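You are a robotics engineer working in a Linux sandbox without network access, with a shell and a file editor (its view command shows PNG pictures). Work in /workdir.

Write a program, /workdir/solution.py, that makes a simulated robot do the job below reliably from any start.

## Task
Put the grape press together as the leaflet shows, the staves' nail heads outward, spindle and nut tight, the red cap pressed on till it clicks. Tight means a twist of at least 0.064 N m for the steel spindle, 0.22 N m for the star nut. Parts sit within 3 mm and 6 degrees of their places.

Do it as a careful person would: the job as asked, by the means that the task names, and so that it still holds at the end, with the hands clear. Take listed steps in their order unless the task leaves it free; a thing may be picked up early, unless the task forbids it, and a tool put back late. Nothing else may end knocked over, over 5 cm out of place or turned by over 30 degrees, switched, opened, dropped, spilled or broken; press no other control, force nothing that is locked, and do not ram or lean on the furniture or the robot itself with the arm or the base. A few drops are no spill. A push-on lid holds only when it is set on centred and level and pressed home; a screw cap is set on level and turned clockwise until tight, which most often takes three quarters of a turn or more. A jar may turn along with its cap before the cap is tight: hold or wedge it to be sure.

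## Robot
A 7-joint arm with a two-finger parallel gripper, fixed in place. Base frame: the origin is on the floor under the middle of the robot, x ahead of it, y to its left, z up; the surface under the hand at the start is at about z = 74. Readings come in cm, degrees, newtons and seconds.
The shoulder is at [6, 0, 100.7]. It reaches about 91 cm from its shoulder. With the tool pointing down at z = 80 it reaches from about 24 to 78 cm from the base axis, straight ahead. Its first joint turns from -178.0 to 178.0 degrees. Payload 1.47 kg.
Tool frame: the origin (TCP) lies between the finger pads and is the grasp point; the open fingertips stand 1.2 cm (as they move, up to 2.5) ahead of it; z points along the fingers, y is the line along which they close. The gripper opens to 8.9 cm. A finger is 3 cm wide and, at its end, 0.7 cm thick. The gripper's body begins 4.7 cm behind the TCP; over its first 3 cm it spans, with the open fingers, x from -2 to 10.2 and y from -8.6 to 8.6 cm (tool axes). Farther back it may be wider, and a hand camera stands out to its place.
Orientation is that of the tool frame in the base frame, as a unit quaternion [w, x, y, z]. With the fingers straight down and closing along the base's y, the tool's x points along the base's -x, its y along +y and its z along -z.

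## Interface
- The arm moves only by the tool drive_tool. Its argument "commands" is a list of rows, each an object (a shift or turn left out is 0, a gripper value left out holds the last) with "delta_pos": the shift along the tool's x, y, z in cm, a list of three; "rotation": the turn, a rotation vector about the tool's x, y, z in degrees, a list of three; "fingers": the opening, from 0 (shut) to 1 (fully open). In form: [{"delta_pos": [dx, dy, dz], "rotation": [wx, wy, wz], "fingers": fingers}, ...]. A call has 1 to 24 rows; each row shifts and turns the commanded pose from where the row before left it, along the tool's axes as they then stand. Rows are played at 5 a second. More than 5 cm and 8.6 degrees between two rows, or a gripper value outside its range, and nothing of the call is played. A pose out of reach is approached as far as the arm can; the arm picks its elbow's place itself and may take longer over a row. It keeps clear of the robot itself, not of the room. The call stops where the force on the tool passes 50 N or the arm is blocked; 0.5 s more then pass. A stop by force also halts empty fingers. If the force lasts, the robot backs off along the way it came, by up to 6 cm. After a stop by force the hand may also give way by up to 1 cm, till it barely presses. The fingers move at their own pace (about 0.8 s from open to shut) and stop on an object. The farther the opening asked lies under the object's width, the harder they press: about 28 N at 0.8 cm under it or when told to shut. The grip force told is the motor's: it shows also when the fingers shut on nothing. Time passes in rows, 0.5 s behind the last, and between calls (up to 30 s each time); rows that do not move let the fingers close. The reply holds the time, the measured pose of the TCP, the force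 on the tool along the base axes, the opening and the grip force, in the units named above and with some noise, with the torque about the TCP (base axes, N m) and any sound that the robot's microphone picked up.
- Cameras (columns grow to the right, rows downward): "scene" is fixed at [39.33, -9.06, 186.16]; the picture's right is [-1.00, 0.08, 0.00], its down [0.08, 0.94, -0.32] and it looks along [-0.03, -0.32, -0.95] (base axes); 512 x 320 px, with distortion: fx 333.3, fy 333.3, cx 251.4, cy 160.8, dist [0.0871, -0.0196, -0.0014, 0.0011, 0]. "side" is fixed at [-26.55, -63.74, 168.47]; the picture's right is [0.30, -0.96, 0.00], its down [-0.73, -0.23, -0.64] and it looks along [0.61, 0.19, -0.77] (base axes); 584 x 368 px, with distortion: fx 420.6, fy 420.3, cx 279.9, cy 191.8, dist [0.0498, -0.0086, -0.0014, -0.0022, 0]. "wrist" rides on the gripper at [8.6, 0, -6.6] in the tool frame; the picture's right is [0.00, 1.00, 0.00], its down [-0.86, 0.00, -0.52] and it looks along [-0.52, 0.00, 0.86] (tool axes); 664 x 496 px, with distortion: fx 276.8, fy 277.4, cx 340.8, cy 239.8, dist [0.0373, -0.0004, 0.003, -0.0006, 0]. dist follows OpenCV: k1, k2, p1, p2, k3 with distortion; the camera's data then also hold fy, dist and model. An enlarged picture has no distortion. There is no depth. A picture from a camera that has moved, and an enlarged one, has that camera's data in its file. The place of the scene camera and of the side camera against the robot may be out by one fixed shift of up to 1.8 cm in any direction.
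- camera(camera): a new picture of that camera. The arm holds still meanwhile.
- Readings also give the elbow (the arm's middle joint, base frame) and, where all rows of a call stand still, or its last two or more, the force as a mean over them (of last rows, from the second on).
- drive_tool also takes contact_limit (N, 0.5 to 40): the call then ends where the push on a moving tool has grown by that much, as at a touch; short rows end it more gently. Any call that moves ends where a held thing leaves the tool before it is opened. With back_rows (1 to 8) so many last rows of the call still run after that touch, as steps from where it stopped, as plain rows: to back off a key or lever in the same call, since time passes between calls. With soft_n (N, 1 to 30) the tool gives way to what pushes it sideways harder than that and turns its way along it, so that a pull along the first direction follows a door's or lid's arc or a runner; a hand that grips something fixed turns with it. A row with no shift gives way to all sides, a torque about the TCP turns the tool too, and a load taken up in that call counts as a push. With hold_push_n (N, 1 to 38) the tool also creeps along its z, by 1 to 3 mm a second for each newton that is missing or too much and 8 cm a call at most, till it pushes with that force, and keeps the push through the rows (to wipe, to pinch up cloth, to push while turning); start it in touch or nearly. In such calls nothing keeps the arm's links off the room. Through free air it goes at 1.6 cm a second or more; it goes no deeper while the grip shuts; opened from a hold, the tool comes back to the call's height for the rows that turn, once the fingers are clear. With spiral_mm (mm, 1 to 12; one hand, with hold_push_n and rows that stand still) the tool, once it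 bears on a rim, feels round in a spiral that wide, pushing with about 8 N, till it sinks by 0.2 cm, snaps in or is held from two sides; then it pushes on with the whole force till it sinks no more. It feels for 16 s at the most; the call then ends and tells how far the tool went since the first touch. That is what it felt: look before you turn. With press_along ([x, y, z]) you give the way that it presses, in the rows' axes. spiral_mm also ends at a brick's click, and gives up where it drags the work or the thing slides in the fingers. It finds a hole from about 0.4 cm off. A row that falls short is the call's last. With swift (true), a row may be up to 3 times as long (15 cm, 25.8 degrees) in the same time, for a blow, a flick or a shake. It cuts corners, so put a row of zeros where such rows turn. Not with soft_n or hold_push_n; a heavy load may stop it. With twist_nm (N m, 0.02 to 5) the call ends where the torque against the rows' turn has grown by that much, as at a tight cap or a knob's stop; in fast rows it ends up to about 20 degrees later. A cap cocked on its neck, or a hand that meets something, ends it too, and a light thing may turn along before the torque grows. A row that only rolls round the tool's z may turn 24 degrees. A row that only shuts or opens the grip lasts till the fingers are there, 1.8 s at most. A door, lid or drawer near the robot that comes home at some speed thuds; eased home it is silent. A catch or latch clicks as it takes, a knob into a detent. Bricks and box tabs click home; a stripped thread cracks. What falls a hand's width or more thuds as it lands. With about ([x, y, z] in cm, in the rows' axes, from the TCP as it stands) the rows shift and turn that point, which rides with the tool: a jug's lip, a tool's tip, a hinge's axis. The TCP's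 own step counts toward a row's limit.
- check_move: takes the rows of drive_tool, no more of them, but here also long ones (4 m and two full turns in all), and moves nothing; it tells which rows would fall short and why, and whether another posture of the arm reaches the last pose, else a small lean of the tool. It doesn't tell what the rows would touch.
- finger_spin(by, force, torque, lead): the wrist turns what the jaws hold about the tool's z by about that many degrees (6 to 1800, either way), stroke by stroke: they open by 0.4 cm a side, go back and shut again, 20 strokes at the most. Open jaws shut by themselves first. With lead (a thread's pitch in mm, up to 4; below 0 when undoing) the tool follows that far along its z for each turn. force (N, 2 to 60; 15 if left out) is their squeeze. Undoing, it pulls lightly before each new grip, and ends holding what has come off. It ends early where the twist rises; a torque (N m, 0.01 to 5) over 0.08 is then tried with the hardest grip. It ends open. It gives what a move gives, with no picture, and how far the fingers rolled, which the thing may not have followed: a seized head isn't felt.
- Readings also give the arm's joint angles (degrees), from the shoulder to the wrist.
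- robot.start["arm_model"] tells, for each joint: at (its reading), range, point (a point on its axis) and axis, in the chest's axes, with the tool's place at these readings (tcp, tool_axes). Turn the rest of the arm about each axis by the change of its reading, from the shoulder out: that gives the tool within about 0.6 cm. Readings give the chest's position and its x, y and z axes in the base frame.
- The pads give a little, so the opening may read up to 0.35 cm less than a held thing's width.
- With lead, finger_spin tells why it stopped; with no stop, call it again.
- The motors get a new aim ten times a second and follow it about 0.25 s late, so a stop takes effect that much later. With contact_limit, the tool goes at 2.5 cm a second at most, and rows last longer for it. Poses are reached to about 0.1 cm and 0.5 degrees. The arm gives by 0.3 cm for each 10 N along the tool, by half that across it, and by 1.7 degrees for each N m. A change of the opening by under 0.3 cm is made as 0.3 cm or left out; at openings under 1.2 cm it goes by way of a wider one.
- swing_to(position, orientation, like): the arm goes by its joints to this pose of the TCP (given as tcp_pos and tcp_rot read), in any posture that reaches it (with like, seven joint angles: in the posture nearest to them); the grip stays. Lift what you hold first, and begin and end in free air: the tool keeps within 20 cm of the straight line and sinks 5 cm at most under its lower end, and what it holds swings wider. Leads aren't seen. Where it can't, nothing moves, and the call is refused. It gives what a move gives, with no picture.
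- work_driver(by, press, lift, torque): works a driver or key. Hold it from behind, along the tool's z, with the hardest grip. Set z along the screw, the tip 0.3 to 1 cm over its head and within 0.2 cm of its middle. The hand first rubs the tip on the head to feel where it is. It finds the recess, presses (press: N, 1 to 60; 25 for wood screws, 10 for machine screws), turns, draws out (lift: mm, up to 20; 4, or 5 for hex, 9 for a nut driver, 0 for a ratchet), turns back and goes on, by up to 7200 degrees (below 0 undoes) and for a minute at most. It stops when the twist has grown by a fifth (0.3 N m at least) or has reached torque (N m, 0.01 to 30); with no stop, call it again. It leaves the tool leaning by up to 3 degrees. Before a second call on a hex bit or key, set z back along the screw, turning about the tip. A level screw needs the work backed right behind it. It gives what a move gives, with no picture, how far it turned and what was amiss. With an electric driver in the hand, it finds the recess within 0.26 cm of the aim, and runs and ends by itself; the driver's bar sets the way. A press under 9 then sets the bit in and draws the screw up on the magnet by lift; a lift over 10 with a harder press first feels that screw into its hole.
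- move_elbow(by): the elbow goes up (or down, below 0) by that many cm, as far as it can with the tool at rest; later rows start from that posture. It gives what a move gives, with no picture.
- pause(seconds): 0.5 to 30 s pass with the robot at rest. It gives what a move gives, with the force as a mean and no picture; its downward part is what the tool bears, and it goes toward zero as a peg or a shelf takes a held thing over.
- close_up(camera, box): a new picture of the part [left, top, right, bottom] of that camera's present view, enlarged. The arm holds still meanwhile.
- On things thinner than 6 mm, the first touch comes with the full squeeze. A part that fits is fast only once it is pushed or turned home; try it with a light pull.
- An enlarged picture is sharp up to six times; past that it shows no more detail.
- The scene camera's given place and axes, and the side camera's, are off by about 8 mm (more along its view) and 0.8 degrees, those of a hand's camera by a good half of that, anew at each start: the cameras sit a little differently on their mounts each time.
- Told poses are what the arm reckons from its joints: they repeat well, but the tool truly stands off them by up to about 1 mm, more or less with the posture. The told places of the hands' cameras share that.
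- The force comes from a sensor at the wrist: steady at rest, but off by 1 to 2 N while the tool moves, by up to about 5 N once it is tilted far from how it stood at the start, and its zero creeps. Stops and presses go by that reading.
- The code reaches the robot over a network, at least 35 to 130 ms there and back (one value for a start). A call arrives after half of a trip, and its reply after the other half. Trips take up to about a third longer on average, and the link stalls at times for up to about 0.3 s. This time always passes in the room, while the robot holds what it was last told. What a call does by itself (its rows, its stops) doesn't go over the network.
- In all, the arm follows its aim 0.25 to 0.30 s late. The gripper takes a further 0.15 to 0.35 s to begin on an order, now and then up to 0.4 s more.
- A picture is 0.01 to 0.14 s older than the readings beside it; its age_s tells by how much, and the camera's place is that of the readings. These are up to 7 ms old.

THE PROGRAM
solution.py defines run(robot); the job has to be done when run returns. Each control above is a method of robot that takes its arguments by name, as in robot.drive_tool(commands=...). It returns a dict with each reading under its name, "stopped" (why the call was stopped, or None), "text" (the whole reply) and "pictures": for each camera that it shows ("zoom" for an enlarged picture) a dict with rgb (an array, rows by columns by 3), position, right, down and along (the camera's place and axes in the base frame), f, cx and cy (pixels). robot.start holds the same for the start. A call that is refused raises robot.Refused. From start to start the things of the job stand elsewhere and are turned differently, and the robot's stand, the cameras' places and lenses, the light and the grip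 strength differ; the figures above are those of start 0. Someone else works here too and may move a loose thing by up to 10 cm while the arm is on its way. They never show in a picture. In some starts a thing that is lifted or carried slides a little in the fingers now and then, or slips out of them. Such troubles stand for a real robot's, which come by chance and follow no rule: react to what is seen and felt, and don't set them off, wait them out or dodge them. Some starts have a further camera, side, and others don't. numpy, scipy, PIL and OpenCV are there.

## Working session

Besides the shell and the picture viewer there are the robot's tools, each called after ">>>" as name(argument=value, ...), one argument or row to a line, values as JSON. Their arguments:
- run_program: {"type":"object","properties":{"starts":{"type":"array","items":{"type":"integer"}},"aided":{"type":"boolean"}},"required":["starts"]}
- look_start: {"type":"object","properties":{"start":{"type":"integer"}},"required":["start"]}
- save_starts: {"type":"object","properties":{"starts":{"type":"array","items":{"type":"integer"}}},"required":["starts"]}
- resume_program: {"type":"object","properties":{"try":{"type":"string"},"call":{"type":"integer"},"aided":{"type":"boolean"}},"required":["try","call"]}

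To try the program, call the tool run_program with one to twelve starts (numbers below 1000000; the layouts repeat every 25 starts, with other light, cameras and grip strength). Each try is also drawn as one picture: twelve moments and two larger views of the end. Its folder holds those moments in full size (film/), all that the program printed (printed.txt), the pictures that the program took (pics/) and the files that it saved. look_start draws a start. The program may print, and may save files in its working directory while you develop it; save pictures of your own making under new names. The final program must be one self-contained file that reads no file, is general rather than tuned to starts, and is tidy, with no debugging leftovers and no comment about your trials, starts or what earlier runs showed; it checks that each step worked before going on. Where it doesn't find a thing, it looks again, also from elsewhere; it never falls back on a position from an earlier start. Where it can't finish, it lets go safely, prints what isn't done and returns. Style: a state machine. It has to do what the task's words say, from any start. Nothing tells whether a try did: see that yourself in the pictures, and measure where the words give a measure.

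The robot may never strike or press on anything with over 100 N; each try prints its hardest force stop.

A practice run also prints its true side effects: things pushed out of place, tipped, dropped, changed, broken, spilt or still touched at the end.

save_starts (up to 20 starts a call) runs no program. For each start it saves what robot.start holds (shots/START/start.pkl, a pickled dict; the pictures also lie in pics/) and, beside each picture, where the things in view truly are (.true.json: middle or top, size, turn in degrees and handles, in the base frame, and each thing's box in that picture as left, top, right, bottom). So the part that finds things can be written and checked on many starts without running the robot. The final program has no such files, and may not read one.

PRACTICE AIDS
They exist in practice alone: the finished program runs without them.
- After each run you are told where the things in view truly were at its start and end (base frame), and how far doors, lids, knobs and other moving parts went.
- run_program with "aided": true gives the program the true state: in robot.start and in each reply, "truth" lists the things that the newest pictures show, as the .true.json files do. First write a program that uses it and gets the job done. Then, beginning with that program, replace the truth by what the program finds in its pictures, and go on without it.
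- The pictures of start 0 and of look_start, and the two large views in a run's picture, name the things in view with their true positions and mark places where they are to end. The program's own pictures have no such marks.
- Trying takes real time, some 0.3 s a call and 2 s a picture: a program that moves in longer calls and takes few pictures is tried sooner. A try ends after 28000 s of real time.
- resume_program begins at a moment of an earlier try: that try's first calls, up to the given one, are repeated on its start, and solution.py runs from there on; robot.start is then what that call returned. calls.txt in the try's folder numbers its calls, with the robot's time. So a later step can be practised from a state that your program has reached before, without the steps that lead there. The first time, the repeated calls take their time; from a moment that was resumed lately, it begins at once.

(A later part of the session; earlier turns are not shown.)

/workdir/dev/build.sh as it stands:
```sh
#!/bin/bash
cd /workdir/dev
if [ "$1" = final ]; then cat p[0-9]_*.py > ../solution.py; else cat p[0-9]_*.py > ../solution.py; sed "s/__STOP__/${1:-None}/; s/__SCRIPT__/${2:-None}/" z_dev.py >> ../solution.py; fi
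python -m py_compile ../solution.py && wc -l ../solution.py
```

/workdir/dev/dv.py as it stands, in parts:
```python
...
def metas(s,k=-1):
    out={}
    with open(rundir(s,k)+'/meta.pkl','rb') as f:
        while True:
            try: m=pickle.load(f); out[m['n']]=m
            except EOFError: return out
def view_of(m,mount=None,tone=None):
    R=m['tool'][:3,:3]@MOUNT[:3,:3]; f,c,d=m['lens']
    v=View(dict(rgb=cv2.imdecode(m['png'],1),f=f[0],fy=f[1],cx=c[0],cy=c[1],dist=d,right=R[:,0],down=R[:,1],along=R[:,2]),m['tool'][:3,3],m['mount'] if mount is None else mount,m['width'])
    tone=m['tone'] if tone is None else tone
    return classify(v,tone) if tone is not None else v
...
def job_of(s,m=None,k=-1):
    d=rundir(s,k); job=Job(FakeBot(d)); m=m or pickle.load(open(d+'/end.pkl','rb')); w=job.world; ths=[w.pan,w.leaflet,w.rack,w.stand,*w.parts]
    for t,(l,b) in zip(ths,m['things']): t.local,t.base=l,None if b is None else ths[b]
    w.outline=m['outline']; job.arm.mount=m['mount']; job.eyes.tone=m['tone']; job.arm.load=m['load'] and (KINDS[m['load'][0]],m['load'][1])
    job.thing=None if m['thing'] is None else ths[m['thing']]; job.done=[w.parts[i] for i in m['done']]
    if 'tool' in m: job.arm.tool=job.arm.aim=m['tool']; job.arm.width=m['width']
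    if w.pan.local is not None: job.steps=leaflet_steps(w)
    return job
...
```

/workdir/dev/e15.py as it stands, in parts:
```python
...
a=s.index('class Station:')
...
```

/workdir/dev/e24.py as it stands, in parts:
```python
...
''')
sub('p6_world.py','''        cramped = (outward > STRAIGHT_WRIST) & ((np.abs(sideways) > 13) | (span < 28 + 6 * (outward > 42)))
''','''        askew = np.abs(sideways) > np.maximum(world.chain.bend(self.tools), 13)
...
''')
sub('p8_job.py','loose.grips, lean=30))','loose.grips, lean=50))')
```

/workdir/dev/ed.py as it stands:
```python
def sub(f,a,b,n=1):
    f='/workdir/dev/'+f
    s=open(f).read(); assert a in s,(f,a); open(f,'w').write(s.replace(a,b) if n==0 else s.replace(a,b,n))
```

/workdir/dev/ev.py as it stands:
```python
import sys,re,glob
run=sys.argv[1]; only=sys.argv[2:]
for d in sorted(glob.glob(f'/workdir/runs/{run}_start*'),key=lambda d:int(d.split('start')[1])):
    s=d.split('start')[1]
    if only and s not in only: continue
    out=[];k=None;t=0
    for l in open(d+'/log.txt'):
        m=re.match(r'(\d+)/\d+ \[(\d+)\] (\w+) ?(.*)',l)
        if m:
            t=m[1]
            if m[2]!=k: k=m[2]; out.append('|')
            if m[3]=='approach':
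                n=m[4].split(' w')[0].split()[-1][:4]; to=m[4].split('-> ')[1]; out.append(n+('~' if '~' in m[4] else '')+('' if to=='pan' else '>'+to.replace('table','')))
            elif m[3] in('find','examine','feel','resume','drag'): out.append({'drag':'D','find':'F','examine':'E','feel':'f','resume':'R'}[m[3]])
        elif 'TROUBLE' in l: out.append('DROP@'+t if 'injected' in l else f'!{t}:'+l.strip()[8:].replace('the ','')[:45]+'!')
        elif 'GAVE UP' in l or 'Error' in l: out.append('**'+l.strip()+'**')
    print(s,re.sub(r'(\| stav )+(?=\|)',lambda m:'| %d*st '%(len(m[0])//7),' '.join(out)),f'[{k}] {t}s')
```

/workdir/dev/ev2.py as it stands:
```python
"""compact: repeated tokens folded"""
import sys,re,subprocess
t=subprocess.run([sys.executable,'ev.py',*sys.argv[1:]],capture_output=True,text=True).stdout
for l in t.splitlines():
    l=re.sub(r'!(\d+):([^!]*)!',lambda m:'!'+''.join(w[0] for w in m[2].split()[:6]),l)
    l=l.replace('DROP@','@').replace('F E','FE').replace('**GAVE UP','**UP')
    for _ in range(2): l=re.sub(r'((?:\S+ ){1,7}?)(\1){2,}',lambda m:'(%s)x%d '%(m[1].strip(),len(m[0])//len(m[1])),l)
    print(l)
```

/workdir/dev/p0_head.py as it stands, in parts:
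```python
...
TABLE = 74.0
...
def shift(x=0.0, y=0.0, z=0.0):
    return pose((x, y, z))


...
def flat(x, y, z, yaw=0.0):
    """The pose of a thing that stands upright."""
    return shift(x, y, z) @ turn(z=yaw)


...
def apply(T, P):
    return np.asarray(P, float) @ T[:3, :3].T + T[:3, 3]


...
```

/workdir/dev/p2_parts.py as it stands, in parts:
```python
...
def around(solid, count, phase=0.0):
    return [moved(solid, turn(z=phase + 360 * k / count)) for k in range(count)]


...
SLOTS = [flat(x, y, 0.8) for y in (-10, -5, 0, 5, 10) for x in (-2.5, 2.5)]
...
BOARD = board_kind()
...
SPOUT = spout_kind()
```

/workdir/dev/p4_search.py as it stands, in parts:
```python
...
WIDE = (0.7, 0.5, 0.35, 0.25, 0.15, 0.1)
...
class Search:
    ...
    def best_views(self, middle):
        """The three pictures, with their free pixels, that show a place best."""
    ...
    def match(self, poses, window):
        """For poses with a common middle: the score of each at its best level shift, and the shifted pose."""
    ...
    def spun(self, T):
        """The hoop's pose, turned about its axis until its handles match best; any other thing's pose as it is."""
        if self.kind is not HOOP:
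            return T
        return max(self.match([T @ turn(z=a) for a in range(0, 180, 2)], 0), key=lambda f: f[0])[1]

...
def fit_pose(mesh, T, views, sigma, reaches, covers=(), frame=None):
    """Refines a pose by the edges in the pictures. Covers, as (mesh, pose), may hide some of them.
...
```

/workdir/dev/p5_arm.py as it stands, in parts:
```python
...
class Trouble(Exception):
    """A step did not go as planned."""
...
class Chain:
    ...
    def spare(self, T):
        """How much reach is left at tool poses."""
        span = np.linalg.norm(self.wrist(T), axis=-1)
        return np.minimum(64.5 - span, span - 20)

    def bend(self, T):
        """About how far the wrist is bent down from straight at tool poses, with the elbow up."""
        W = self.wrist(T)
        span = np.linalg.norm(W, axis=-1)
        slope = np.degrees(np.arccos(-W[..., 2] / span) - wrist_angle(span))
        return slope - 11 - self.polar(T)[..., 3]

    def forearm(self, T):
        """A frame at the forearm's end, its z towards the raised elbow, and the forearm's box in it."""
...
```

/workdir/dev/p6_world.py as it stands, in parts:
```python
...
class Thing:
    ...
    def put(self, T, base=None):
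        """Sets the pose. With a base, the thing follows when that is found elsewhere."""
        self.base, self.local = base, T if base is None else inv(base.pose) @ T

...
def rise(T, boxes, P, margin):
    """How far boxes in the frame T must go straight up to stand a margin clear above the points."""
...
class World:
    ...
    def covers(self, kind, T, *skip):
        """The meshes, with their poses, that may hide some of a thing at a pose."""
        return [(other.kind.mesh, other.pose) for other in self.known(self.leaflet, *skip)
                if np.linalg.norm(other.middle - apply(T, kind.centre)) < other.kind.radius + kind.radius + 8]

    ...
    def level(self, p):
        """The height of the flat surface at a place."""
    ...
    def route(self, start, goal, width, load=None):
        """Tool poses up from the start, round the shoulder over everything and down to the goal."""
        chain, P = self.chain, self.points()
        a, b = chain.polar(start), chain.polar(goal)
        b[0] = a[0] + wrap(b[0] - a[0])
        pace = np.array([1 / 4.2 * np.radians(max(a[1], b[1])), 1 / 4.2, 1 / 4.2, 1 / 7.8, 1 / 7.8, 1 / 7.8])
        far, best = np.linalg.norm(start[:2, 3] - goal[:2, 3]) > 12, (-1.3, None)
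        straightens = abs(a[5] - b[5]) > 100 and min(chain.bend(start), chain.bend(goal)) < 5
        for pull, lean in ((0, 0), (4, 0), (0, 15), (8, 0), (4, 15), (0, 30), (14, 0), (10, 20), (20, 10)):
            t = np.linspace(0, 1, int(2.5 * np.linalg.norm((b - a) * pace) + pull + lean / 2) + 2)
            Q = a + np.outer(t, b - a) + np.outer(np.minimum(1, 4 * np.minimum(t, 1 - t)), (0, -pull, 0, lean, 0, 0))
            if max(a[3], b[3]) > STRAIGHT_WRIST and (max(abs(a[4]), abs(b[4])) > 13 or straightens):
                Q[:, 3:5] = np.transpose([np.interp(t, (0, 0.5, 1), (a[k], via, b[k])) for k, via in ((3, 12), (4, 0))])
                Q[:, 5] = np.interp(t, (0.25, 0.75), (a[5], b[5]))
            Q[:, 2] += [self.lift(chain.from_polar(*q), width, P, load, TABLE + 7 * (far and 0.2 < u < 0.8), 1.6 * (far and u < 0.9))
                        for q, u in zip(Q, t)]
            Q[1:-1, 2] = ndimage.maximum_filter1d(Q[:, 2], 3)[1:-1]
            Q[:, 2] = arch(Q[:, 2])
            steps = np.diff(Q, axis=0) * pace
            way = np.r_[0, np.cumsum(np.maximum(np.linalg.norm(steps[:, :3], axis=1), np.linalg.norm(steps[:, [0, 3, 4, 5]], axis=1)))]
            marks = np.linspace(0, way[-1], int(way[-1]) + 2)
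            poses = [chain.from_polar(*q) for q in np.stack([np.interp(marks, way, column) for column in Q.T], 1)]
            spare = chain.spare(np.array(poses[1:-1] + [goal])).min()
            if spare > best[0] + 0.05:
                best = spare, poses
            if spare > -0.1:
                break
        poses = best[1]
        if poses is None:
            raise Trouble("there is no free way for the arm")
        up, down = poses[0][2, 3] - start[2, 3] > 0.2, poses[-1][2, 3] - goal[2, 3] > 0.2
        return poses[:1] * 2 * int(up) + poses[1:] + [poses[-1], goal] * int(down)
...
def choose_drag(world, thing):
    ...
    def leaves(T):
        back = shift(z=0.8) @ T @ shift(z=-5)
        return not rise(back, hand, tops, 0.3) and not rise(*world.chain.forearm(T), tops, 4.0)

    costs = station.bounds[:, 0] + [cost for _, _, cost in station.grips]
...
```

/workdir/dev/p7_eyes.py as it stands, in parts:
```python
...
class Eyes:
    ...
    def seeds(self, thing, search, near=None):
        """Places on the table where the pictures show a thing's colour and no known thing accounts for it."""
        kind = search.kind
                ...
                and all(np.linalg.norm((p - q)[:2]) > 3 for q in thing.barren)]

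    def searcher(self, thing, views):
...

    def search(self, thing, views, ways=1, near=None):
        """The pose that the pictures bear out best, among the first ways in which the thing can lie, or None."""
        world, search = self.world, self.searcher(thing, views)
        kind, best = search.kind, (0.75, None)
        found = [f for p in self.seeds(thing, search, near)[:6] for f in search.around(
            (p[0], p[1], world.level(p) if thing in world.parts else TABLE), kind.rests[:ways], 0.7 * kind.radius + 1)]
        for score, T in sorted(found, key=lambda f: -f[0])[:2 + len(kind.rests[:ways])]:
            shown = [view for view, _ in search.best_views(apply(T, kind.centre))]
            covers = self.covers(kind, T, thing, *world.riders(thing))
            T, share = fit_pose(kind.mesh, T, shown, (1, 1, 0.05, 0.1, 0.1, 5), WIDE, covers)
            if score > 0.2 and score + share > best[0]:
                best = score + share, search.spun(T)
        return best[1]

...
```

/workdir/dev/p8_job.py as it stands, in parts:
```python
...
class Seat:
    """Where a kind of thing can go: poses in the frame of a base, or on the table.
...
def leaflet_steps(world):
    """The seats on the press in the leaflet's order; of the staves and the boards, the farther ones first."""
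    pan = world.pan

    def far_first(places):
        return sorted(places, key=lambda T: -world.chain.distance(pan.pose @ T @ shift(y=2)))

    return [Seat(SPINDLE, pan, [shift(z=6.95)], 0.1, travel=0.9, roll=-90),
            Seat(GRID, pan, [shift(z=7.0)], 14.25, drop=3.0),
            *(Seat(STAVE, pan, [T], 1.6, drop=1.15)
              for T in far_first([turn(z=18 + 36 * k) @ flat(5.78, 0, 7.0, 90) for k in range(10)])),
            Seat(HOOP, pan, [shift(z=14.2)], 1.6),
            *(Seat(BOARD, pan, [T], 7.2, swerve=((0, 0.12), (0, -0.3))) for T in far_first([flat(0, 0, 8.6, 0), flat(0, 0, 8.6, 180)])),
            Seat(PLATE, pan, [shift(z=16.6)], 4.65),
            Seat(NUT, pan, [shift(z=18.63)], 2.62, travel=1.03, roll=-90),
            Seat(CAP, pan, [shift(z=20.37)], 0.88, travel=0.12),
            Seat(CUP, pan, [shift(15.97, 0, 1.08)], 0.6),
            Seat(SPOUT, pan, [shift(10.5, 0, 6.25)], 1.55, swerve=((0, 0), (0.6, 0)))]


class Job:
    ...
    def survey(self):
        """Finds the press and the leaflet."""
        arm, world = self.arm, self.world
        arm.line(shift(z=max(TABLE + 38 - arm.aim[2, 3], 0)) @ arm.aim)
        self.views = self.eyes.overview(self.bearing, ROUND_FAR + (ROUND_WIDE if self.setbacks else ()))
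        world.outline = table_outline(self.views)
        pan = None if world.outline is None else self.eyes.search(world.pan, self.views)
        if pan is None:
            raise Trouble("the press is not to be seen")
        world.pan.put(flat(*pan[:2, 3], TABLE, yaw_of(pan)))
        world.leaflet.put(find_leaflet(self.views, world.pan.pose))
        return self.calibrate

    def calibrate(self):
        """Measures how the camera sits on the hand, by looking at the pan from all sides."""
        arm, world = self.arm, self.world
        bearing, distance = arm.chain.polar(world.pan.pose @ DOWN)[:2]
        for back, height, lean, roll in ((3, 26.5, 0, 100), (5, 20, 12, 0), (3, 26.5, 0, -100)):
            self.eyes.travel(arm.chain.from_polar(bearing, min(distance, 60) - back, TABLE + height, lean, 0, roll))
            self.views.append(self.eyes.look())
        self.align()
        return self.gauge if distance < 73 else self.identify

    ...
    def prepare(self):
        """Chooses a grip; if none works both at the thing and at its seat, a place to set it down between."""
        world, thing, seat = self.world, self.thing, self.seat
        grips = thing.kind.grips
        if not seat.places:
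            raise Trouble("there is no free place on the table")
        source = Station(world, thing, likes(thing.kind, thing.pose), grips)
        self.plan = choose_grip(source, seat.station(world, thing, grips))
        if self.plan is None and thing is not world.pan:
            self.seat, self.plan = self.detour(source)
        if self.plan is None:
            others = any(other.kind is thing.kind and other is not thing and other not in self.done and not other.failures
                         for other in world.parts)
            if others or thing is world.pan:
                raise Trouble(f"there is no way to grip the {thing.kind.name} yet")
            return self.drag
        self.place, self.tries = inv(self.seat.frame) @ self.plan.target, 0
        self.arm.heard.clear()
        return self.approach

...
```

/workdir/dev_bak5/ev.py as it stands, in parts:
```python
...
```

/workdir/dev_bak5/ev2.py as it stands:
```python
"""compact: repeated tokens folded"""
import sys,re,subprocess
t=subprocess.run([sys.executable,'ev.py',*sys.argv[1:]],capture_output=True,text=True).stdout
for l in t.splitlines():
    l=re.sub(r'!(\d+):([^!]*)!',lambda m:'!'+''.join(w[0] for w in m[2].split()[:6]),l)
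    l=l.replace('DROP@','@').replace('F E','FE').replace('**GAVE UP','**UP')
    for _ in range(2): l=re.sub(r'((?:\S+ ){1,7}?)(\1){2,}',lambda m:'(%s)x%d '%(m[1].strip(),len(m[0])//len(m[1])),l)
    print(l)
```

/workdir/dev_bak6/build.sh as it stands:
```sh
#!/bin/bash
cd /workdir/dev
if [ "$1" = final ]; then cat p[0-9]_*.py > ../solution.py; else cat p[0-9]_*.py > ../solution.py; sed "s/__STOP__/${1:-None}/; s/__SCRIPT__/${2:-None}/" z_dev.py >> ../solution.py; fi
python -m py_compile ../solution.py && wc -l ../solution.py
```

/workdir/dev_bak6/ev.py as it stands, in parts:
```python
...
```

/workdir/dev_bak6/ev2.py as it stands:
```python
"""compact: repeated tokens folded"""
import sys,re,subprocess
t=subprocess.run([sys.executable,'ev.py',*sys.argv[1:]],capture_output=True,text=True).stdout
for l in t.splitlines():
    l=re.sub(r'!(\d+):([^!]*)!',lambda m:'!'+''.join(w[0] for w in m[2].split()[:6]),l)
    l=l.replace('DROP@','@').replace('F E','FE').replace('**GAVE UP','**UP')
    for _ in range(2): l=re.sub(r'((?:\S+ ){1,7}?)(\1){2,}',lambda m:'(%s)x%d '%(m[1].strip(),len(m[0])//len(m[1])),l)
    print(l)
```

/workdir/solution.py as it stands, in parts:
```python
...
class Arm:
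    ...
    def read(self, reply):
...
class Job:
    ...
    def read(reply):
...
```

```bash
cd /workdir/dev; python ev2.py 033 | cut -c1-600; grep -n "does not go in" -B75 ../runs/033_start177/log.txt | grep -v " pic \|fit pan" | cut -c1-190 | head -70
```

```text
175 | spin | grid | 10*st | hoop | boar | boar>20 !fmpb E boar>20 E boar | plat | nut | cap | cup | E spou>22 E spou | [20] 1138s
176 | hoop>0 plat>0 nut>0 pan>0 spin | grid | 2*st | stav !isoof FE !tinwtg stav | 4*st | stav>rack E stav | stav>0 E stav>0 E stav | E stav>rack E stav | E hoop | boar | boar>0 E boar !isoof E boar (f)x4 | E plat !fmtp E plat | E nut | cap | cup | E spou>22 E spou | [20] 1803s
177 | spin | grid | 3*st | stav f | 4*st | stav f | stav f | hoop | boar (f)x8 !pbdngi boar>0 E boar | E boar | plat | nut | cap | cup | E spou>0 f E spou>67 E spou>0 E spou | [20] 1443s
178 | spin | grid | 10*st | hoop | boar | boar>0 E boar | plat | nut | cap | cup !isoof E cup | E spou | [20] 1076s
179 | spin !isoof FE spin>90 E spin>stand f f E spin !isoof FE spin | grid | 2*st | stav f | 3*st | stav f | 3*st | hoop | boar | boar !isoof E boar f f | plat | nut | cap f | cup | E FE spou~>22 E spou (f)x3 | [20] 1636s
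180 | hoop>0 plat>0 pan>0 spin | grid | 6*st | stav (f)x3 | 2*st | stav>rack E stav | E hoop | boar !fmpb boar | E boar | E plat | nut | cap | cup | E spou>22 E spou | [20] 1304s
181 | spin | grid | 6*st | stav f | 3*st | hoop | boar | boar | plat | nut | cap | cup | E spou>0 E spou | [20] 1015s
182 | spin | grid | 10*st | hoop | boar>0 E boar | boar | plat | nut | cap | cup | E spou | [20] 1029s
183 | spin | grid !fmdg E grid !isoof FE grid | 3*st | stav f | 6*st | hoop !isoof E hoop | boar (f)x4 | boar | plat | nut | cap | cup | E spou | [20] 1246s
184 | spin | grid | 2*st | stav !isoof E stav | 7*st | hoop | boar f f | boar | plat f | nut !isoof FE nut | cap | cup | E spou | [20] 1142s
185 | hoop>0 cap>0 pan>0 spin | grid | 2*st | stav f | 2*st | stav f | 4*st | E hoop | boar f f | boar | plat | nut | E cap | cup | E spou | [20] 1188s
186 | spin !isoof FE spin>stand f E spin | grid !isoof E grid | 8*st | stav>rack E stav | stav>0 E stav | hoop | boar | boar | plat | nut | D E FE D !tinwtg FE D !tinwtg (FE D E)x4 D E (!tinfwf F)x6 !tinfwf !tinfwf [17] 1899s
461-      fit pressing board r0.70 s0.26 [ 0.06 -0.    0.  ] [ 0.  -1.1 -0. ]
462-      fit pressing board r0.70 s0.36 [-0.15  0.   -0.28] [-0.   0.2  0.2]
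463-      fit pressing board r0.70 s0.72 [-0.05  0.02 -0.64] [-0.2 -0.2 -0.1]
464-      fit pressing board r0.70 s0.24 [-0.64 -0.02 -0.04] [ 0.1 -3.3  0. ]
465-      fit pressing board r0.70 s0.37 [ 0.29 -0.01 -0.01] [0.1 2.1 0.1]
466-      fit pressing board r0.70 s0.30 [ 0.33  0.   -0.16] [-0.   4.3 -0. ]
467-      fit pressing board r0.70 s0.32 [0.   0.03 0.06] [-0.2  1.   0.1]
468-      fit pressing board r0.70 s0.29 [ 0.08 -0.    0.03] [ 0.  -0.3  0. ]
469-      fit pressing board r0.70 s0.32 [-0.05 -0.05  0.29] [ 0.4 -0.8  0.1]
470-      fit pressing board r0.70 s0.43 [-0.07  0.05  0.02] [-0.4 -1.2 -0.2]
471-      fit pressing board r0.70 s0.07 [ 0.04  0.   -0.01] [-0.  -0.2  0. ]
472-      fit pressing board r0.70 s0.47 [0.34 0.03 0.05] [-0.3  1.7 -0.2]
473-      fit pressing board r0.70 s0.31 [ 0.3  -0.   -0.22] [ 0.   5.6 -0. ]
474-      fit pressing board r0.70 s0.36 [ 0.19  0.04 -0.07] [-0.3  1.2  0. ]
475-      fit pressing board r0.70 s0.24 [0.03 0.02 0.01] [-0.1 -0.3 -0. ]
476-      fit pressing board r0.70 s0.37 [-0.12 -0.02 -0.11] [ 0.2 -0.4  0.1]
478-752/883 [13] lower [ 0.08 -0.26]
479-      stop stopped in row 9: the force on the tool changed by as much as was asked; the commanded pose now lies on the ro  [70.15  7.02 92.51] F [-0.8, 0.0, 0.5] M [0.07, -0.07, -0.03] w
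480-762/901 [13] lower [ 0.2  -0.21]
481-      stop stopped in row 2: the force on the tool changed by as much as was asked; the commanded pose now lies on the ro  [70.13  7.02 92.51] F [-0.3, -0.2, 0.3] M [0.0, -0.02, -0.02] w
482-764/906 [13] feel [ 0.31 -0.22  0.93] F [-0.3 -0.2  0.3]
483-765/908 [13] carry w 4.0 F [-0.1  0.  -0.3]
485-      fit pressing board r0.25 s0.48 [0.   0.01 0.01] [-0.2  0.4 -0. ]
486-      fit pressing board r0.70 s0.56 [ 0.01  0.   -0.29] [-0.1  2.1 -0.3]
487-      fit pressing board r0.70 s0.60 [ 0.67 -0.01 -0.06] [ 0.1  7.3 -0. ]
488-      fit pressing board r0.70 s0.29 [ 0.03  0.01 -0.14] [-0.1  2.1 -0.1]
489-      fit pressing board r0.70 s0.32 [ 0.32 -0.    0.09] [-0.  -1.2 -0.1]
490-      fit pressing board r0.70 s0.38 [ 0.12 -0.03 -0.12] [ 0.3  0.9 -0.1]
491-      fit pressing board r0.70 s0.38 [-0.05 -0.    0.1 ] [ 0.  -3.2 -0.2]
492-      fit pressing board r0.70 s0.40 [-0.31  0.03 -0.04] [-0.3 -2.7  0. ]
493-      fit pressing board r0.70 s0.82 [-0.13 -0.03  0.42] [ 0.3 -3.2 -0.2]
494-      fit pressing board r0.70 s0.82 [ 0.85 -0.03  0.22] [ 0.2  6.7 -0.2]
495-      fit pressing board r0.70 s0.43 [0.08 0.02 0.32] [-0.1 -2.8 -0.1]
496-      fit pressing board r0.70 s0.38 [0.28 0.01 0.11] [-0.2  0.1 -0.2]
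497-      fit pressing board r0.70 s0.44 [-0.02  0.01 -0.08] [-0.1  1.  -0.3]
498-      fit pressing board r0.70 s0.29 [ 0.22 -0.01  0.01] [ 0.1  0.  -0.1]
499-      fit pressing board r0.70 s0.41 [-0.51  0.01  0.19] [-0.  -3.4  0.1]
500-      fit pressing board r0.70 s0.86 [-0.16 -0.02  0.05] [ 0.2 -2.8 -0.2]
501-      fit pressing board r0.70 s0.85 [ 0.84 -0.02 -0.16] [ 0.2  7.  -0.2]
502-      fit pressing board r0.70 s0.36 [-0.04  0.03  0.1 ] [-0.3 -0.9 -0.2]
503-      fit pressing board r0.70 s0.35 [ 0.26 -0.02 -0.06] [ 0.1  1.  -0.1]
504-      fit pressing board r0.70 s0.39 [-0.23 -0.02  0.16] [ 0.2 -1.5  0. ]
505-      fit pressing board r0.70 s0.27 [0.16 0.   0.  ] [-0.1 -0.1 -0.1]
506-      fit pressing board r0.70 s0.40 [-0.06 -0.01  0.11] [ 0.2 -0.5 -0. ]
507-      fit pressing board r0.70 s0.79 [-0.19 -0.01 -0.29] [ 0.  -2.2 -0.1]
508-      fit pressing board r0.70 s0.81 [ 0.81 -0.   -0.47] [ 0.   7.7 -0.1]
509-      fit pressing board r0.70 s0.39 [-0.16  0.01 -0.14] [-0.1  0.8 -0.3]
510-      fit pressing board r0.70 s0.33 [ 0.23 -0.02 -0.08] [ 0.2  2.2 -0.1]
511-      fit pressing board r0.70 s0.41 [-0.16 -0.01 -0.23] [ 0.1  0.6 -0.1]
512-      fit pressing board r0.70 s0.20 [ 0.26  0.   -0.03] [-0.   1.4 -0.1]
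513-      fit pressing board r0.70 s0.40 [-0.06 -0.01 -0.33] [ 0.1 -0.3 -0. ]
514-      fit pressing board r0.70 s0.73 [-0.23 -0.01 -0.62] [ 0.  -1.6 -0.2]
515-      fit pressing board r0.70 s0.44 [ 0.5  -0.01 -0.37] [ 0.1  7.9 -0.2]
516-      fit pressing board r0.70 s0.40 [0.31 0.01 0.05] [-0.1  1.8 -0.1]
517-      fit pressing board r0.70 s0.28 [ 0.19 -0.01 -0.13] [ 0.1  3.3 -0.1]
518-      fit pressing board r0.70 s0.37 [-0.18 -0.04  0.01] [ 0.3 -1.2  0.1]
519-      fit pressing board r0.70 s0.26 [ 0.02 -0.02  0.01] [ 0.1 -0.6 -0.1]
520-      fit pressing board r0.70 s0.31 [-0.16 -0.    0.33] [ 0.  -1.2  0.1]
521-      fit pressing board r0.70 s0.45 [-0.03 -0.04  0.2 ] [ 0.3 -1.4  0. ]
522-      fit pressing board r0.70 s0.38 [0.75 0.03 0.06] [-0.3  3.6  0. ]
523-      fit pressing board r0.70 s0.46 [ 0.17 -0.01  0.1 ] [0.1 0.3 0.2]
524-      fit pressing board r0.70 s0.32 [ 0.15 -0.01 -0.18] [ 0.   4.5 -0.1]
525-      fit pressing board r0.70 s0.36 [ 0.02 -0.01 -0.01] [ 0.1  0.2 -0. ]
526-      fit pressing board r0.70 s0.28 [-0.02  0.01  0.  ] [-0.  -0.4 -0.1]
527-      fit pressing board r0.70 s0.34 [-0.21  0.01 -0.08] [-0.1 -0.5  0. ]
529-768/912 [13] lower [0.12 0.24]
530-      stop stopped in row 19: the force on the tool changed by as much as was asked; the commanded pose now lies on the r  [69.44  7.59 99.43] F [-0.1, 0.1, 0.1] M [-0.07, 0.05, -0.01] w
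531-774/918 [13] lower [0.2  0.29]
532-      stop stopped in row 15: the force on the tool changed by as much as was asked; the commanded pose now lies on the r  [69.86  7.52 94.04] F [-0.4, 0.1, -0.4] M [-0.03, -0.06, -0.01]
533-778/930 [13] lower [0.19 0.25]
```

```bash
cd /workdir/dev; cat > lb.py <<'E'
import sys,re
r,k=sys.argv[1],sys.argv[2].split(',')
on=False;n=0;last=''
for l in open(f'/workdir/runs/{r}/log.txt'):
    m=re.match(r'\d+/\d+ \[(\d+)\]',l)
    if m: on=m.group(1) in k
    if not on: continue
    if 'r0.70' in l: n+=1; continue
    if ' pic ' in l: l='      pic '+l.split()[1]+'\n'
    l=re.sub(r'stopped in row (\d+): the force on the tool changed.*?\[',r'touch [',l)
    l=re.sub(r' M \[.*','',l); l=re.sub(r'/\d+ \[\d+\]','',l)
    if l.strip().split()[-1] in('choose','prepare'): continue
    print(re.sub(r' +',' ',l.strip()),end=' | ' if not m or True else '\n')
    if m and ('carry' in l or 'approach' in l): print()
E
python lb.py 033_start177 13 | cut -c1-900 | head -14; echo; python lb.py 033_start183 13 | cut -c1-900
```

```text
645 approach pressing board w4.0 o5.6 take [-23. 55. 83. -0. 0. -24.] leave [ 6. 64. 91. -0. 0. 11.] -> pan | 
pic 51 | 651 grasp | 657 carry w 4.0 F [ 0.1 0. -0.3] | 
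pic 52 | fit pressing board r0.25 s0.85 [ 0.03 0.04 -0. ] [-0.3 0.6 -0.1] | fit pan+ r0.25 s0.80 [-0.03 -0. 0. ] [ 0. 0. -0.1] | 661 lower | stop touch [69.87 7.27 91.81] F [0.1, -0.2, 0.5] | 670 lower [-0.07 0.03] | stop touch [69.89 7.28 91.81] F [0.1, 0.0, 0.6] | 672 feel [0.07 0.03 0.4 ] F [0.1 0. 0.6] | 674 carry w 4.0 F [ 0. 0.2 -0.4] | 
pic 53 | fit pressing board r0.25 s0.68 [ 0.06 -0. 0.05] [0. 0.6 0. ] | fit pan+ r0.25 s0.79 [-0. -0.01 0. ] [ 0. 0. -0.] | 676 lower | stop touch [69.95 7.28 93.52] F [0.2, -0.2, 0.1] | 685 lower [0.01 0.04] | stop touch [69.99 7.31 91.86] F [0.0, 0.3, 0.6] | 688 lower [0.05 0.08] | stop touch [69.98 7.31 91.86] F [0.1, 0.2, 0.4] | 690 feel [0.16 0.06 0.38] F [0.1 0.2 0.4] | 691 carry w 4.0 F [-0.1 0.2 -0.5] | 
pic 54 | fit pressing board r0.25 s0.71 [-0.05 -0. 0.13] [ 0. -1.1 -0. ] | fit pan+ r0.25 s0.81 [-0. 0.01 0. ] [ 0. 0. -0.] | 693 lower [-0.01 -0.14] | stop touch [69.86 7.19 92.46] F [-0.1, 0.3, 0.7] | 702 lower [-0.02 -0.05] | stop touch [69.83 7.23 92.49] F [0.2, 0.3, 1.0] | 704 feel [ 0.07 -0.03 0.9 ] F [0.2 0.3 1. ] | 705 carry w 4.0 F [ 0. 0.2 -0.6] | 
pic 55 | fit pressing board r0.25 s0.50 [-0.13 0.01 0. ] [ 0. -0.1 0.1] | fit pan+ r0.25 s0.78 [ 0. -0.02 0. ] [0. 0. 0.] | 708 lower [0.01 0.14] | stop touch [69.96 7.31 92.48] F [-0.6, 0.0, 0.5] | 717 lower [-0.01 0.06] | stop touch [69.93 7.3 92.47] F [-0.8, 0.1, 0.6] | 719 feel [0.08 0.04 0.88] F [-0.8 0.1 0.6] | 720 carry w 4.0 F [ 0.2 0.2 -0.6] | 
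pic 56 | fit pressing board r0.25 s0.51 [-0.06 0. -0.01] [ 0. -0.3 0.1] | fit pan+ r0.25 s0.79 [-0.01 -0. 0. ] [ 0. 0. -0.1] | 723 lower [ 0.14 -0.01] | stop touch [70.15 7.29 92.52] F [-0.5, 0.2, 0.3] | 732 lower [0.15 0.03] | stop touch [70.13 7.3 92.52] F [-0.4, 0.3, 0.3] | 734 feel [0.25 0.04 0.94] F [-0.4 0.3 0.3] | 735 carry w 4.0 F [ 0. 0.2 -0.1] | 
pic 57 | fit pressing board r0.25 s0.58 [-0.08 0. 0.02] [ 0. -0.8 0. ] | fit pan+ r0.25 s0.79 [0.01 0.02 0. ] [0. 0. 0.] | 738 lower [-0.14 0.01] | stop touch [69.93 7.37 92.44] F [0.0, -0.3, 1.2] | 747 lower [-0.07 0.12] | stop touch [69.91 7.35 92.44] F [0.0, -0.2, 1.2] | 749 feel [0.03 0.09 0.85] F [ 0. -0.2 1.2] | 750 carry w 4.0 F [ 0. 0.5 -0.5] | 
pic 58 | fit pressing board r0.25 s0.51 [-0.01 0.01 0. ] [-0. -0.5 0.2] | fit pan+ r0.25 s0.79 [ 0.02 -0.01 0. ] [0. 0. 0.1] | 752 lower [ 0.08 -0.26] | stop touch [70.15 7.02 92.51] F [-0.8, 0.0, 0.5] | 762 lower [ 0.2 -0.21] | stop touch [70.13 7.02 92.51] F [-0.3, -0.2, 0.3] | 764 feel [ 0.31 -0.22 0.93] F [-0.3 -0.2 0.3] | 765 carry w 4.0 F [-0.1 0. -0.3] | 
pic 59 | fit pressing board r0.25 s0.48 [0. 0.01 0.01] [-0.2 0.4 -0. ] | fit pan+ r0.25 s0.76 [-0. 0.01 0. ] [ 0. 0. -0.1] | 768 lower [0.12 0.24] | stop touch [69.44 7.59 99.43] F [-0.1, 0.1, 0.1] | 774 lower [0.2 0.29] | stop touch [69.86 7.52 94.04] F [-0.4, 0.1, -0.4] | 778 lower [0.19 0.25] | stop touch [69.89 7.6 93.95] F [0.9, -0.2, -0.6] | 780 feel [0.35 0.32 1.55] F [ 0.9 -0.2 -0.6] | TROUBLE the pressing board does not go in | 780 recover | 782 carry w 4.0 F [-0.6 0.5 -0.6] | 
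pic 60 | fit pressing board r0.25 s0.42 [-0.03 0. -0. ] [-0. -0. 0.1] | 786 lower | stop touch [ 56.46 -21.15 83.85] F [-0.5, 0.1, 0.3] | 791 release [0.11 0.02 0.07] F [-0.5 0.1 0.3] | 792 check | 794 approach pressing board w1.4 o3.0 take [-32. 78. 83. 19. -7. 20.] leave [-5. 44. 83. 20. 2. -5.] -> table0 | 
pic 61 | 801 grasp | 809 carry w 1.4 F [-0.2 0.1 -0.3] | 
pic 62 | fit pressing board r0.25 s0.86 [ 0.02 0.02 -0. ] [-0.2 -0.2 -0.1] | 813 lower | stop touch [49.31 -4. 82.8 ] F [-0.1, 0.0, 0.4] | 817 release [ 0. -0.03 0.06] F [-0.1 0. 0.4] | 818 check | 820 examine | pic 63 | pic 64 | pic 65 | out pressing board 1.17 [50. -4. 76.5] [-0. 0. -1.] 0.79 [50. -3.9 76.5] [ 0. -0. -1.] | 832 approach pressing board w4.0 o5.6 take [-4. 44. 83. -0. 0. 86.] leave [ 6. 64. 91. -0. 0. 11.] -> pan | 
pic 66 | fit pressing board r0.25 s0.85 [-0.01 0.05 -0. ] [-0.2 0.1 0.3] | 854 grasp | 859 carry w 4.0 F [ 0. 0.4 -0.5] | 

810 approach pressing board w4.0 o5.6 take [ -34. 53. 83. 0. -0. -137.] leave [ 6. 64. 91. -0. 0. 7.] -> pan | 
pic 65 | 816 grasp | 822 carry w 4.01 F [ 0.7 -0.3 -0.8] | 
pic 66 | fit pressing board r0.25 s0.57 [ 0.06 -0.02 0.02] [0.3 0.6 0.1] | fit pan+ r0.25 s0.78 [ 0. -0.01 0. ] [-0. 0. -0.] | 828 lower | stop touch [70.46 6.17 92.02] F [0.8, -0.8, 0.4] | 838 lower [ 0.13 -0.06] | stop touch [70.46 6.17 92.02] F [0.6, -0.8, 0.3] | 840 feel [ 0.25 -0.06 0.5 ] F [ 0.6 -0.8 0.3] | 841 carry w 4.01 F [ 0.4 -0.6 -0.8] | 
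pic 67 | fit pressing board r0.25 s0.54 [-0.03 -0.01 0.08] [ 0.1 -1. -0.2] | fit pan+ r0.25 s0.78 [-0. 0.01 0. ] [0. 0. 0.] | 844 lower | stop touch [70.37 6.16 91.97] F [-0.1, -0.3, 0.8] | 853 lower [ 0.11 -0.07] | stop touch [70.43 6.17 91.99] F [0.8, -0.5, 0.7] | 855 feel [ 0.3 -0.06 0.41] F [ 0.8 -0.5 0.7] | 856 carry w 4.01 F [ 0.7 -0.3 -0.6] | 
pic 68 | fit pressing board r0.25 s0.64 [-0.03 -0.01 0.06] [-0. -0.7 -0.1] | fit pan+ r0.25 s0.78 [-0. 0.01 0. ] [0. 0. 0.] | 859 lower [-0. -0.14] | stop touch [70.26 6.03 91.96] F [0.7, -0.4, 0.3] | 868 lower [ 0.05 -0.2 ] | stop touch [70.26 6.03 91.96] F [0.5, -0.7, 0.6] | 871 feel [ 0.17 -0.2 0.33] F [ 0.5 -0.7 0.6] | 872 carry w 4.01 F [ 0.8 0.2 -0.2] | 
pic 69 | fit pressing board r0.25 s0.56 [-0.03 0.01 0.04] [-0.1 -0.1 -0. ] | fit pan+ r0.25 s0.76 [-0. 0.01 0. ] [-0. 0. -0.] | 874 lower [0. 0.14] | stop touch [70.2 6.33 93.69] F [0.5, -0.5, -0.3] | 883 lower [-0.05 0.11] | stop touch [70.29 6.33 93.66] F [1.8, -0.4, -0.3] | 885 feel [0.17 0.1 2. ] F [ 1.8 -0.4 -0.3] | 886 carry w 4.01 F [ 0.8 -0.5 -0.2] | 
pic 70 | fit pressing board r0.25 s0.46 [ 0.03 -0.05 0.01] [ 0.5 0. -0.1] | fit pan+ r0.25 s0.75 [ 0.01 -0.01 0. ] [-0. 0. 0.] | 889 lower [ 0.14 -0. ] | 899 release [ 0.18 -0.05 -0.14] F [ 0.2 -0.9 2. ] | 900 check | pic 71 | fit pan+ r0.25 s0.73 [-0.02 0.02 -0.01] [-0. 0. 0.] | fit pressing board r0.50 s0.98 [ 0.08 0.04 -0.29] [-0.2 0.5 -0.5] | 
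```

```bash
cd /workdir/dev; for s in 175 176 178 179 180 181 182 184 185 186; do echo "== $s"; python lb.py 033_start$s 13,14 | tr '\n' ' ' | tr '|' '\n' | grep -E "approach.*-> pan|feel|release|pressing board r0.50" | sed -E 's/^ *[0-9]+ //; s/approach pressing board/\nA/; s/take.*leave//; s/ F .*//; s/fit pressing board r0.50//' | tr '\n' ' ' | sed 's/ A /\n A /g' | cut -c1-400; echo; done
```

```text
== 175

 A w4.0 o5.6  [-40. 64. 91. 10. -1. 4.] -> pan  release [ 0.11 -0.11 -0.04]   s0.92 [-0.02 0.05 -0.24] [-0.4 -0.1 0.4]  release [ 0.01 -0.06 -0.23] 
 A w4.0 o5.6  [-39. 62. 91. -0. 0. 4.] -> pan  release [-0.07 0.04 -0.09]   s0.97 [ 0.01 0.03 -0.08] [ 0. -0. -0.1]  

== 176

 A w4.0 o5.6  [46. 63. 91. -0. 0. 4.] -> pan  release [ 0.05 0.02 -0.01]   s0.91 [ 0. 0.01 -0.19] [-0.1 -0.1 0.1]  release [-0.04 0.05 -0.06] 
 A w4.0 o5.6  [47. 60. 91. -0. 0. 5.] -> pan    s0.80 [ 0.01 -0.05 0.05] [-0.1 0.1 -0.1]  
 A w4.0 o5.6  [47. 60. 91. -0. 0. 5.] -> pan  feel [-0.15 -0.03 0.45] feel [-0.11 -0.04 0.43] feel [-0.18 0.05 1.62] feel [ 0.1 -0.19 1.62] release [-0.13 -0.16 -0.18]   s0.98 [-0.02 0.05 -0.08] [-0.3 -0. 0. ]  

== 178

 A w4.0 o5.6  [48. 63. 91. -0. 0. 10.] -> pan  release [0. 0.1 0.03]   s0.91 [-0.06 0. -0.15] [-0.3 -0.5 0.1]  release [ 0.1 -0.01 -0.06] 
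 A w4.0 o5.6  [49. 60. 91. -0. 0. 11.] -> pan  release [-0.16 -0.1 -0.09]   s0.84 [0.04 0.05 0.02] [-0.2 0.1 -0.3]  

== 179

 A w4.0 o5.6  [12. 54. 91. -0. 0. 16.] -> pan  release [ 0.14 -0.06 -0.07]   s0.94 [ 0.04 0.02 -0.26] [-0.1 0.2 0. ]  
 A w4.0 o5.6  [ 13. 52. 91. 0. -0. -164.] -> pan    s0.76 [0. 0.02 0.15] [-0.3 0. -0.2]  
 A w4.0 o5.6  [ 13. 52. 91. 0. -0. -164.] -> pan  feel [-0.12 0.14 1.71] feel [-0.04 0.11 1.65] release [ 0.01 0.16 -0.1 ]   s0.82 [ 0.08 0.03 -0.14] [-0.4 0.8 -0.5]  

== 180

 A w4.0 o5.6  [55. 63. 91. -0. 0. 10.] -> pan  
 A w4.0 o5.6  [55. 63. 91. -0. 0. 10.] -> pan  release [0.1 0.12 0.03]   s0.96 [-0.01 0.05 -0.26] [-0.3 0.1 0.3]  
 A w4.0 o5.6  [55. 60. 91. -0. 0. 10.] -> pan  release [-0.21 -0.18 -0.09]   s0.74 [-0.01 0.07 0.01] [-0.7 -0.1 -0. ]  

== 181

 A w4.0 o5.6  [ 6. 58. 91. -0. 0. 2.] -> pan  release [ 0.15 -0.02 -0.06]   s0.93 [-0. 0.02 -0.23] [-0.2 0. -0. ]  
 A w4.0 o5.6  [ 6. 55. 91. -0. 0. 3.] -> pan  release [-0.05 0.03 -0.11]   s0.92 [ 0.01 -0.01 -0.07] [ 0.1 0.1 -0. ]  

== 182
release [-0.02 0.01 -0.02] 
 A w4.0 o5.6  [-2. 56. 91. -0. 0. 5.] -> pan  release [0.1 0.04 0.01]   s0.96 [-0.02 0.01 -0.17] [-0.1 -0.2 -0.1]  
 A w4.0 o5.6  [-2. 53. 91. -0. 0. 5.] -> pan  release [-0.2 0.08 -0.06]   s0.87 [0.03 0.06 0.07] [-0.2 0.1 -0.1]  

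== 184

 A w4.0 o5.6  [59. 61. 91. -0. 0. 14.] -> pan  feel [0. 0.14 2.02] feel [-0.17 -0.12 12.48] release [ 0.2 0. -0.03]   s0.97 [ 0.06 0.02 -0.28] [-0.2 0.3 -0.2]  
 A w4.0 o5.6  [ 60. 58. 91. -10. 2. 14.] -> pan  release [-0.04 0.03 -0.08]   s0.98 [ 0.05 -0.04 -0.13] [0.1 0.1 0.1]  

== 185

 A w4.0 o5.6  [58. 63. 91. -0. 0. 8.] -> pan  feel [0.05 0.14 1.73] feel [-0.02 0.18 1.69] release [ 0.03 0.11 -0.07]   s0.79 [-0.03 0.04 -0.12] [-0.4 -0.3 0. ]  
 A w4.0 o5.6  [59. 60. 91. -0. 0. 9.] -> pan  release [-0.07 0.01 -0.06]   s0.94 [ 0.03 -0.02 -0.07] [0.2 0.1 0.2]  

== 186

 A w4.0 o5.6  [ 38. 62. 91. -0. -0. -10.] -> pan  release [ 0.03 0.18 -0.02]   s0.99 [-0.05 0.03 -0.2 ] [-0.2 -0.3 0.3]  
 A w4.0 o5.6  [ 37. 58. 92. 29. 5. -10.] -> pan  release [-0.07 -0.01 -0.03]   s0.88 [ 0.02 -0. -0.07] [-0.2 0.2 0.7]  
```

```bash
cd /workdir/dev; cat > e26.py <<'E'
from ed import sub
sub('p8_job.py','''            *(Seat(BOARD, pan, [T], 7.2, swerve=((0, 0.12), (0, -0.3))) for T in far_first([flat(0, 0, 8.6, 0), flat(0, 0, 8.6, 180)])),
''','''            *(Seat(BOARD, pan, [T], 7.2, play=1.1, swerve=((0, 0.12), (0, -0.3)))
              for T in far_first([flat(0, 0, 8.6, 0), flat(0, 0, 8.6, 180)])),
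''')
sub('p8_job.py','''                raise Trouble(f"there is no way to grip the {thing.kind.name} yet")
            return self.drag
''','''                raise Trouble(f"there is no way to grip the {thing.kind.name} yet")
            return self.drag if thing is self.examined else self.examine
''')
sub('p6_world.py','''            spare = chain.spare(np.array(poses[1:-1] + [goal])).min()
''','''            spare = (chain.spare(np.array(poses[1:-1] + [goal])) + leeway * (np.arange(len(poses) - 1) < 8)).min()
''')
sub('p6_world.py','''        straightens = abs(a[5] - b[5]) > 100 and min(chain.bend(start), chain.bend(goal)) < 5
''','''        straightens = abs(a[5] - b[5]) > 100 and min(chain.bend(start), chain.bend(goal)) < 5
        leeway = max(-chain.spare(start), 0)
''')
sub('p6_world.py','''        return not rise(back, hand, tops, 0.3) and not rise(*world.chain.forearm(T), tops, 4.0)
''','''        return (world.chain.spare(back) > 0 and not rise(back, hand, tops, 0.3)
                and not rise(*world.chain.forearm(T), tops, 4.0))
''')
E
python e26.py; ls ../runs | sed 's/_.*//' | uniq -c | tail -14; cat > t50.py <<'E'
"""Replays identify: rank of the winning seed, its merit, and the best merit elsewhere."""
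from dv import *
import time
for d in sys.argv[1:]:
    r=os.path.basename(d)
    try: M=metas(r); n0=min(n for n in M if M[n]['state'] not in('survey','calibrate','gauge','identify'))
    except Exception as ex: continue
    job=job_of(r,M[n0]); w=job.world; e=job.eyes; t=time.time()
    views=[view_of(M[n],M[n0]['mount'],M[n0]['tone']) for n in sorted(M) if n<n0 and M[n]['state'] in('survey','identify')]
    old={th:(None if th.local is None else th.pose) for th in [w.rack,w.stand,*w.parts]}
    for th in old: th.put(None)
    out=[]
    P=w.pan.pose; w.pan.put(None); T=e.search(w.pan,views[:3]); w.pan.put(P)
    if T is None or np.linalg.norm((T-P)[:2,3])>1.5: out.append('PAN!')
    for th in [w.rack,*w.parts[1:4],w.stand,*w.parts[4:10]]:
        ways=None if th.kind is SPOUT else 1
        s=e.searcher(th,views); kind=s.kind; seeds=e.seeds(th,s)[:9]
        found=[(k,)+f for k,p in enumerate(seeds) for f in s.around((p[0],p[1],w.level(p) if th in w.parts else TABLE),kind.rests[:ways],0.7*kind.radius+1)]
        R=[]
        for k,score,T in sorted(found,key=lambda f:-f[1])[:4+len(kind.rests[:ways])]:
            shown=[v for v,_ in s.best_views(apply(T,kind.centre))]
            T,sh=fit_pose(kind.mesh,T,shown,(1,1,.05,.1,.1,5),WIDE,e.covers(kind,T,th))
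            R.append((score+sh,k,T))
        if not R: out.append(kind.name[:5]+' NONE'); continue
        m,k,T=max(R,key=lambda f:f[0]); T=s.spun(T)
        k=min(kk for mm,kk,U in R if np.linalg.norm((U-T)[:2,3])<1.5)
        other=max([mm for mm,kk,U in R if np.linalg.norm(apply(U,kind.centre)-apply(T,kind.centre))>kind.radius+1],default=0)
        th.put(T)
        if th is w.rack:
            for st,slot in zip(w.parts[10:],SLOTS): st.put(T@slot,th)
        if th is w.stand: w.parts[0].put(T@shift(z=.8),th)
        gap=min(np.linalg.norm(apply(U,kind.centre)-apply(T,kind.centre)) for o,U in old.items() if o.kind is th.kind and U is not None) if old[th] is not None else 99
        if k>1 or m<1.15 or (other>m-0.35 and th is not w.parts[2]) or gap>1.5: out.append(f'{kind.name.split()[-1]} k{k} {m:.2f}/{other:.2f}'+(f' GAP{gap:.0f}' if gap>1.5 else ''))
    print(r,' | '.join(out),f'({time.time()-t:.0f}s)',flush=True)
E
(python t50.py ../runs/033_* ../runs/031_* ../runs/029_* > ../tmp/idA.txt 2>&1 &); timeout 570 python t50.py ../runs/032_* ../runs/030_* > ../tmp/idB.txt 2>&1; cat ../tmp/idA.txt ../tmp/idB.txt
```

```text
     12 020
      8 021
      3 022
     11 023
      6 024
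      6 025
      6 026
      1 027
      4 028
      6 029
      8 030
     12 031
     12 032
     12 033
033_start175  (29s)
033_start176 hoop k1 1.11/0.54 (30s)
033_start177  (33s)
033_start178  (34s)
033_start179 hoop k2 1.20/0.00 (31s)
033_start180  (29s)
033_start181 hoop k2 1.30/0.52 (29s)
033_start182  (26s)
033_start183  (27s)
033_start184 hoop k3 1.31/0.00 (26s)
033_start185 hoop k1 1.08/0.43 (34s)
033_start186 cap k0 1.77/0.49 GAP35 (35s)
031_start125 hoop k1 1.14/0.00 (42s)
031_start126 cap k0 1.77/0.37 GAP36 (37s)
031_start127  (30s)
031_start128  (29s)
031_start129 hoop k2 1.46/0.00 (22s)
031_start130  (21s)
032_start150  (30s)
032_start151  (27s)
032_start152  (30s)
032_start153  (38s)
032_start154 hoop k2 1.37/0.00 (25s)
032_start155 hoop k0 1.15/0.42 (31s)
032_start156  (38s)
032_start157  (27s)
032_start158  (25s)
032_start159 hoop k1 1.12/0.54 (29s)
032_start160  (24s)
032_start161  (26s)
030_start100 hoop k1 1.11/0.00 (44s)
030_start101  (18s)
030_start102 hoop k2 1.18/0.41 (36s)
030_start103  (31s)
030_start104 hoop k5 1.47/0.53 (26s)
030_start105  (25s)
030_start107 board k0 1.71/0.40 GAP99 (36s)
```

```bash
cd /workdir/dev; sed -i 's/self.seeds(thing, search, near)\[:6\]/self.seeds(thing, search, near)[:10]/' p7_eyes.py; sleep 200; tail -n +19 ../tmp/idA.txt; ./build.sh final; awk 'length>120{n++} length>130{m++} END{print n,m}' ../solution.py; awk 'length>120{print FILENAME":"FNR": "length}' p[0-9]_*.py | wc -l; python -m pyflakes ../solution.py 2>&1 | head; python - <<'E'
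import ast,re,collections
src=open('/workdir/solution.py').read(); t=ast.parse(src)
names=collections.Counter(re.findall(r'[A-Za-z_]\w*',src))
for n in ast.walk(t):
    if isinstance(n,(ast.FunctionDef,ast.ClassDef)) and names[n.name]<2: print('unused',n.name)
    if isinstance(n,ast.Name) and isinstance(n.ctx,ast.Store) and names[n.id]<2: print('var',n.id,n.lineno)
    if isinstance(n,ast.Attribute) and isinstance(n.ctx,ast.Store) and len(re.findall(r'\.'+n.attr+r'\b',src))<2: print('attr',n.attr,n.lineno)
    if isinstance(n,ast.FunctionDef):
        used={x.id for x in ast.walk(n) if isinstance(x,ast.Name) and isinstance(x.ctx,ast.Load)}
        for x in ast.walk(n):
            if isinstance(x,ast.Name) and isinstance(x.ctx,ast.Store) and x.id not in used and x.id!='_': print('local',n.name,x.id)
        for a in n.args.args:
            if a.arg not in used and a.arg!='self': print('arg',n.name,a.arg)
E
```

```text
031_start131  (27s)
031_start132  (22s)
031_start133 hoop k2 1.12/0.00 (19s)
031_start134 hoop k2 1.32/0.49 (28s)
031_start135  (19s)
031_start136 spout k2 1.51/0.00 (23s)
029_start75 spout k2 1.27/0.00 (25s)
029_start77 board k2 1.66/1.65 (26s)
029_start78  (17s)
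029_start81  (26s)
2317 ../solution.py
46 12
46
python3.13: No module named pyflakes
local around score
attr t 481
```

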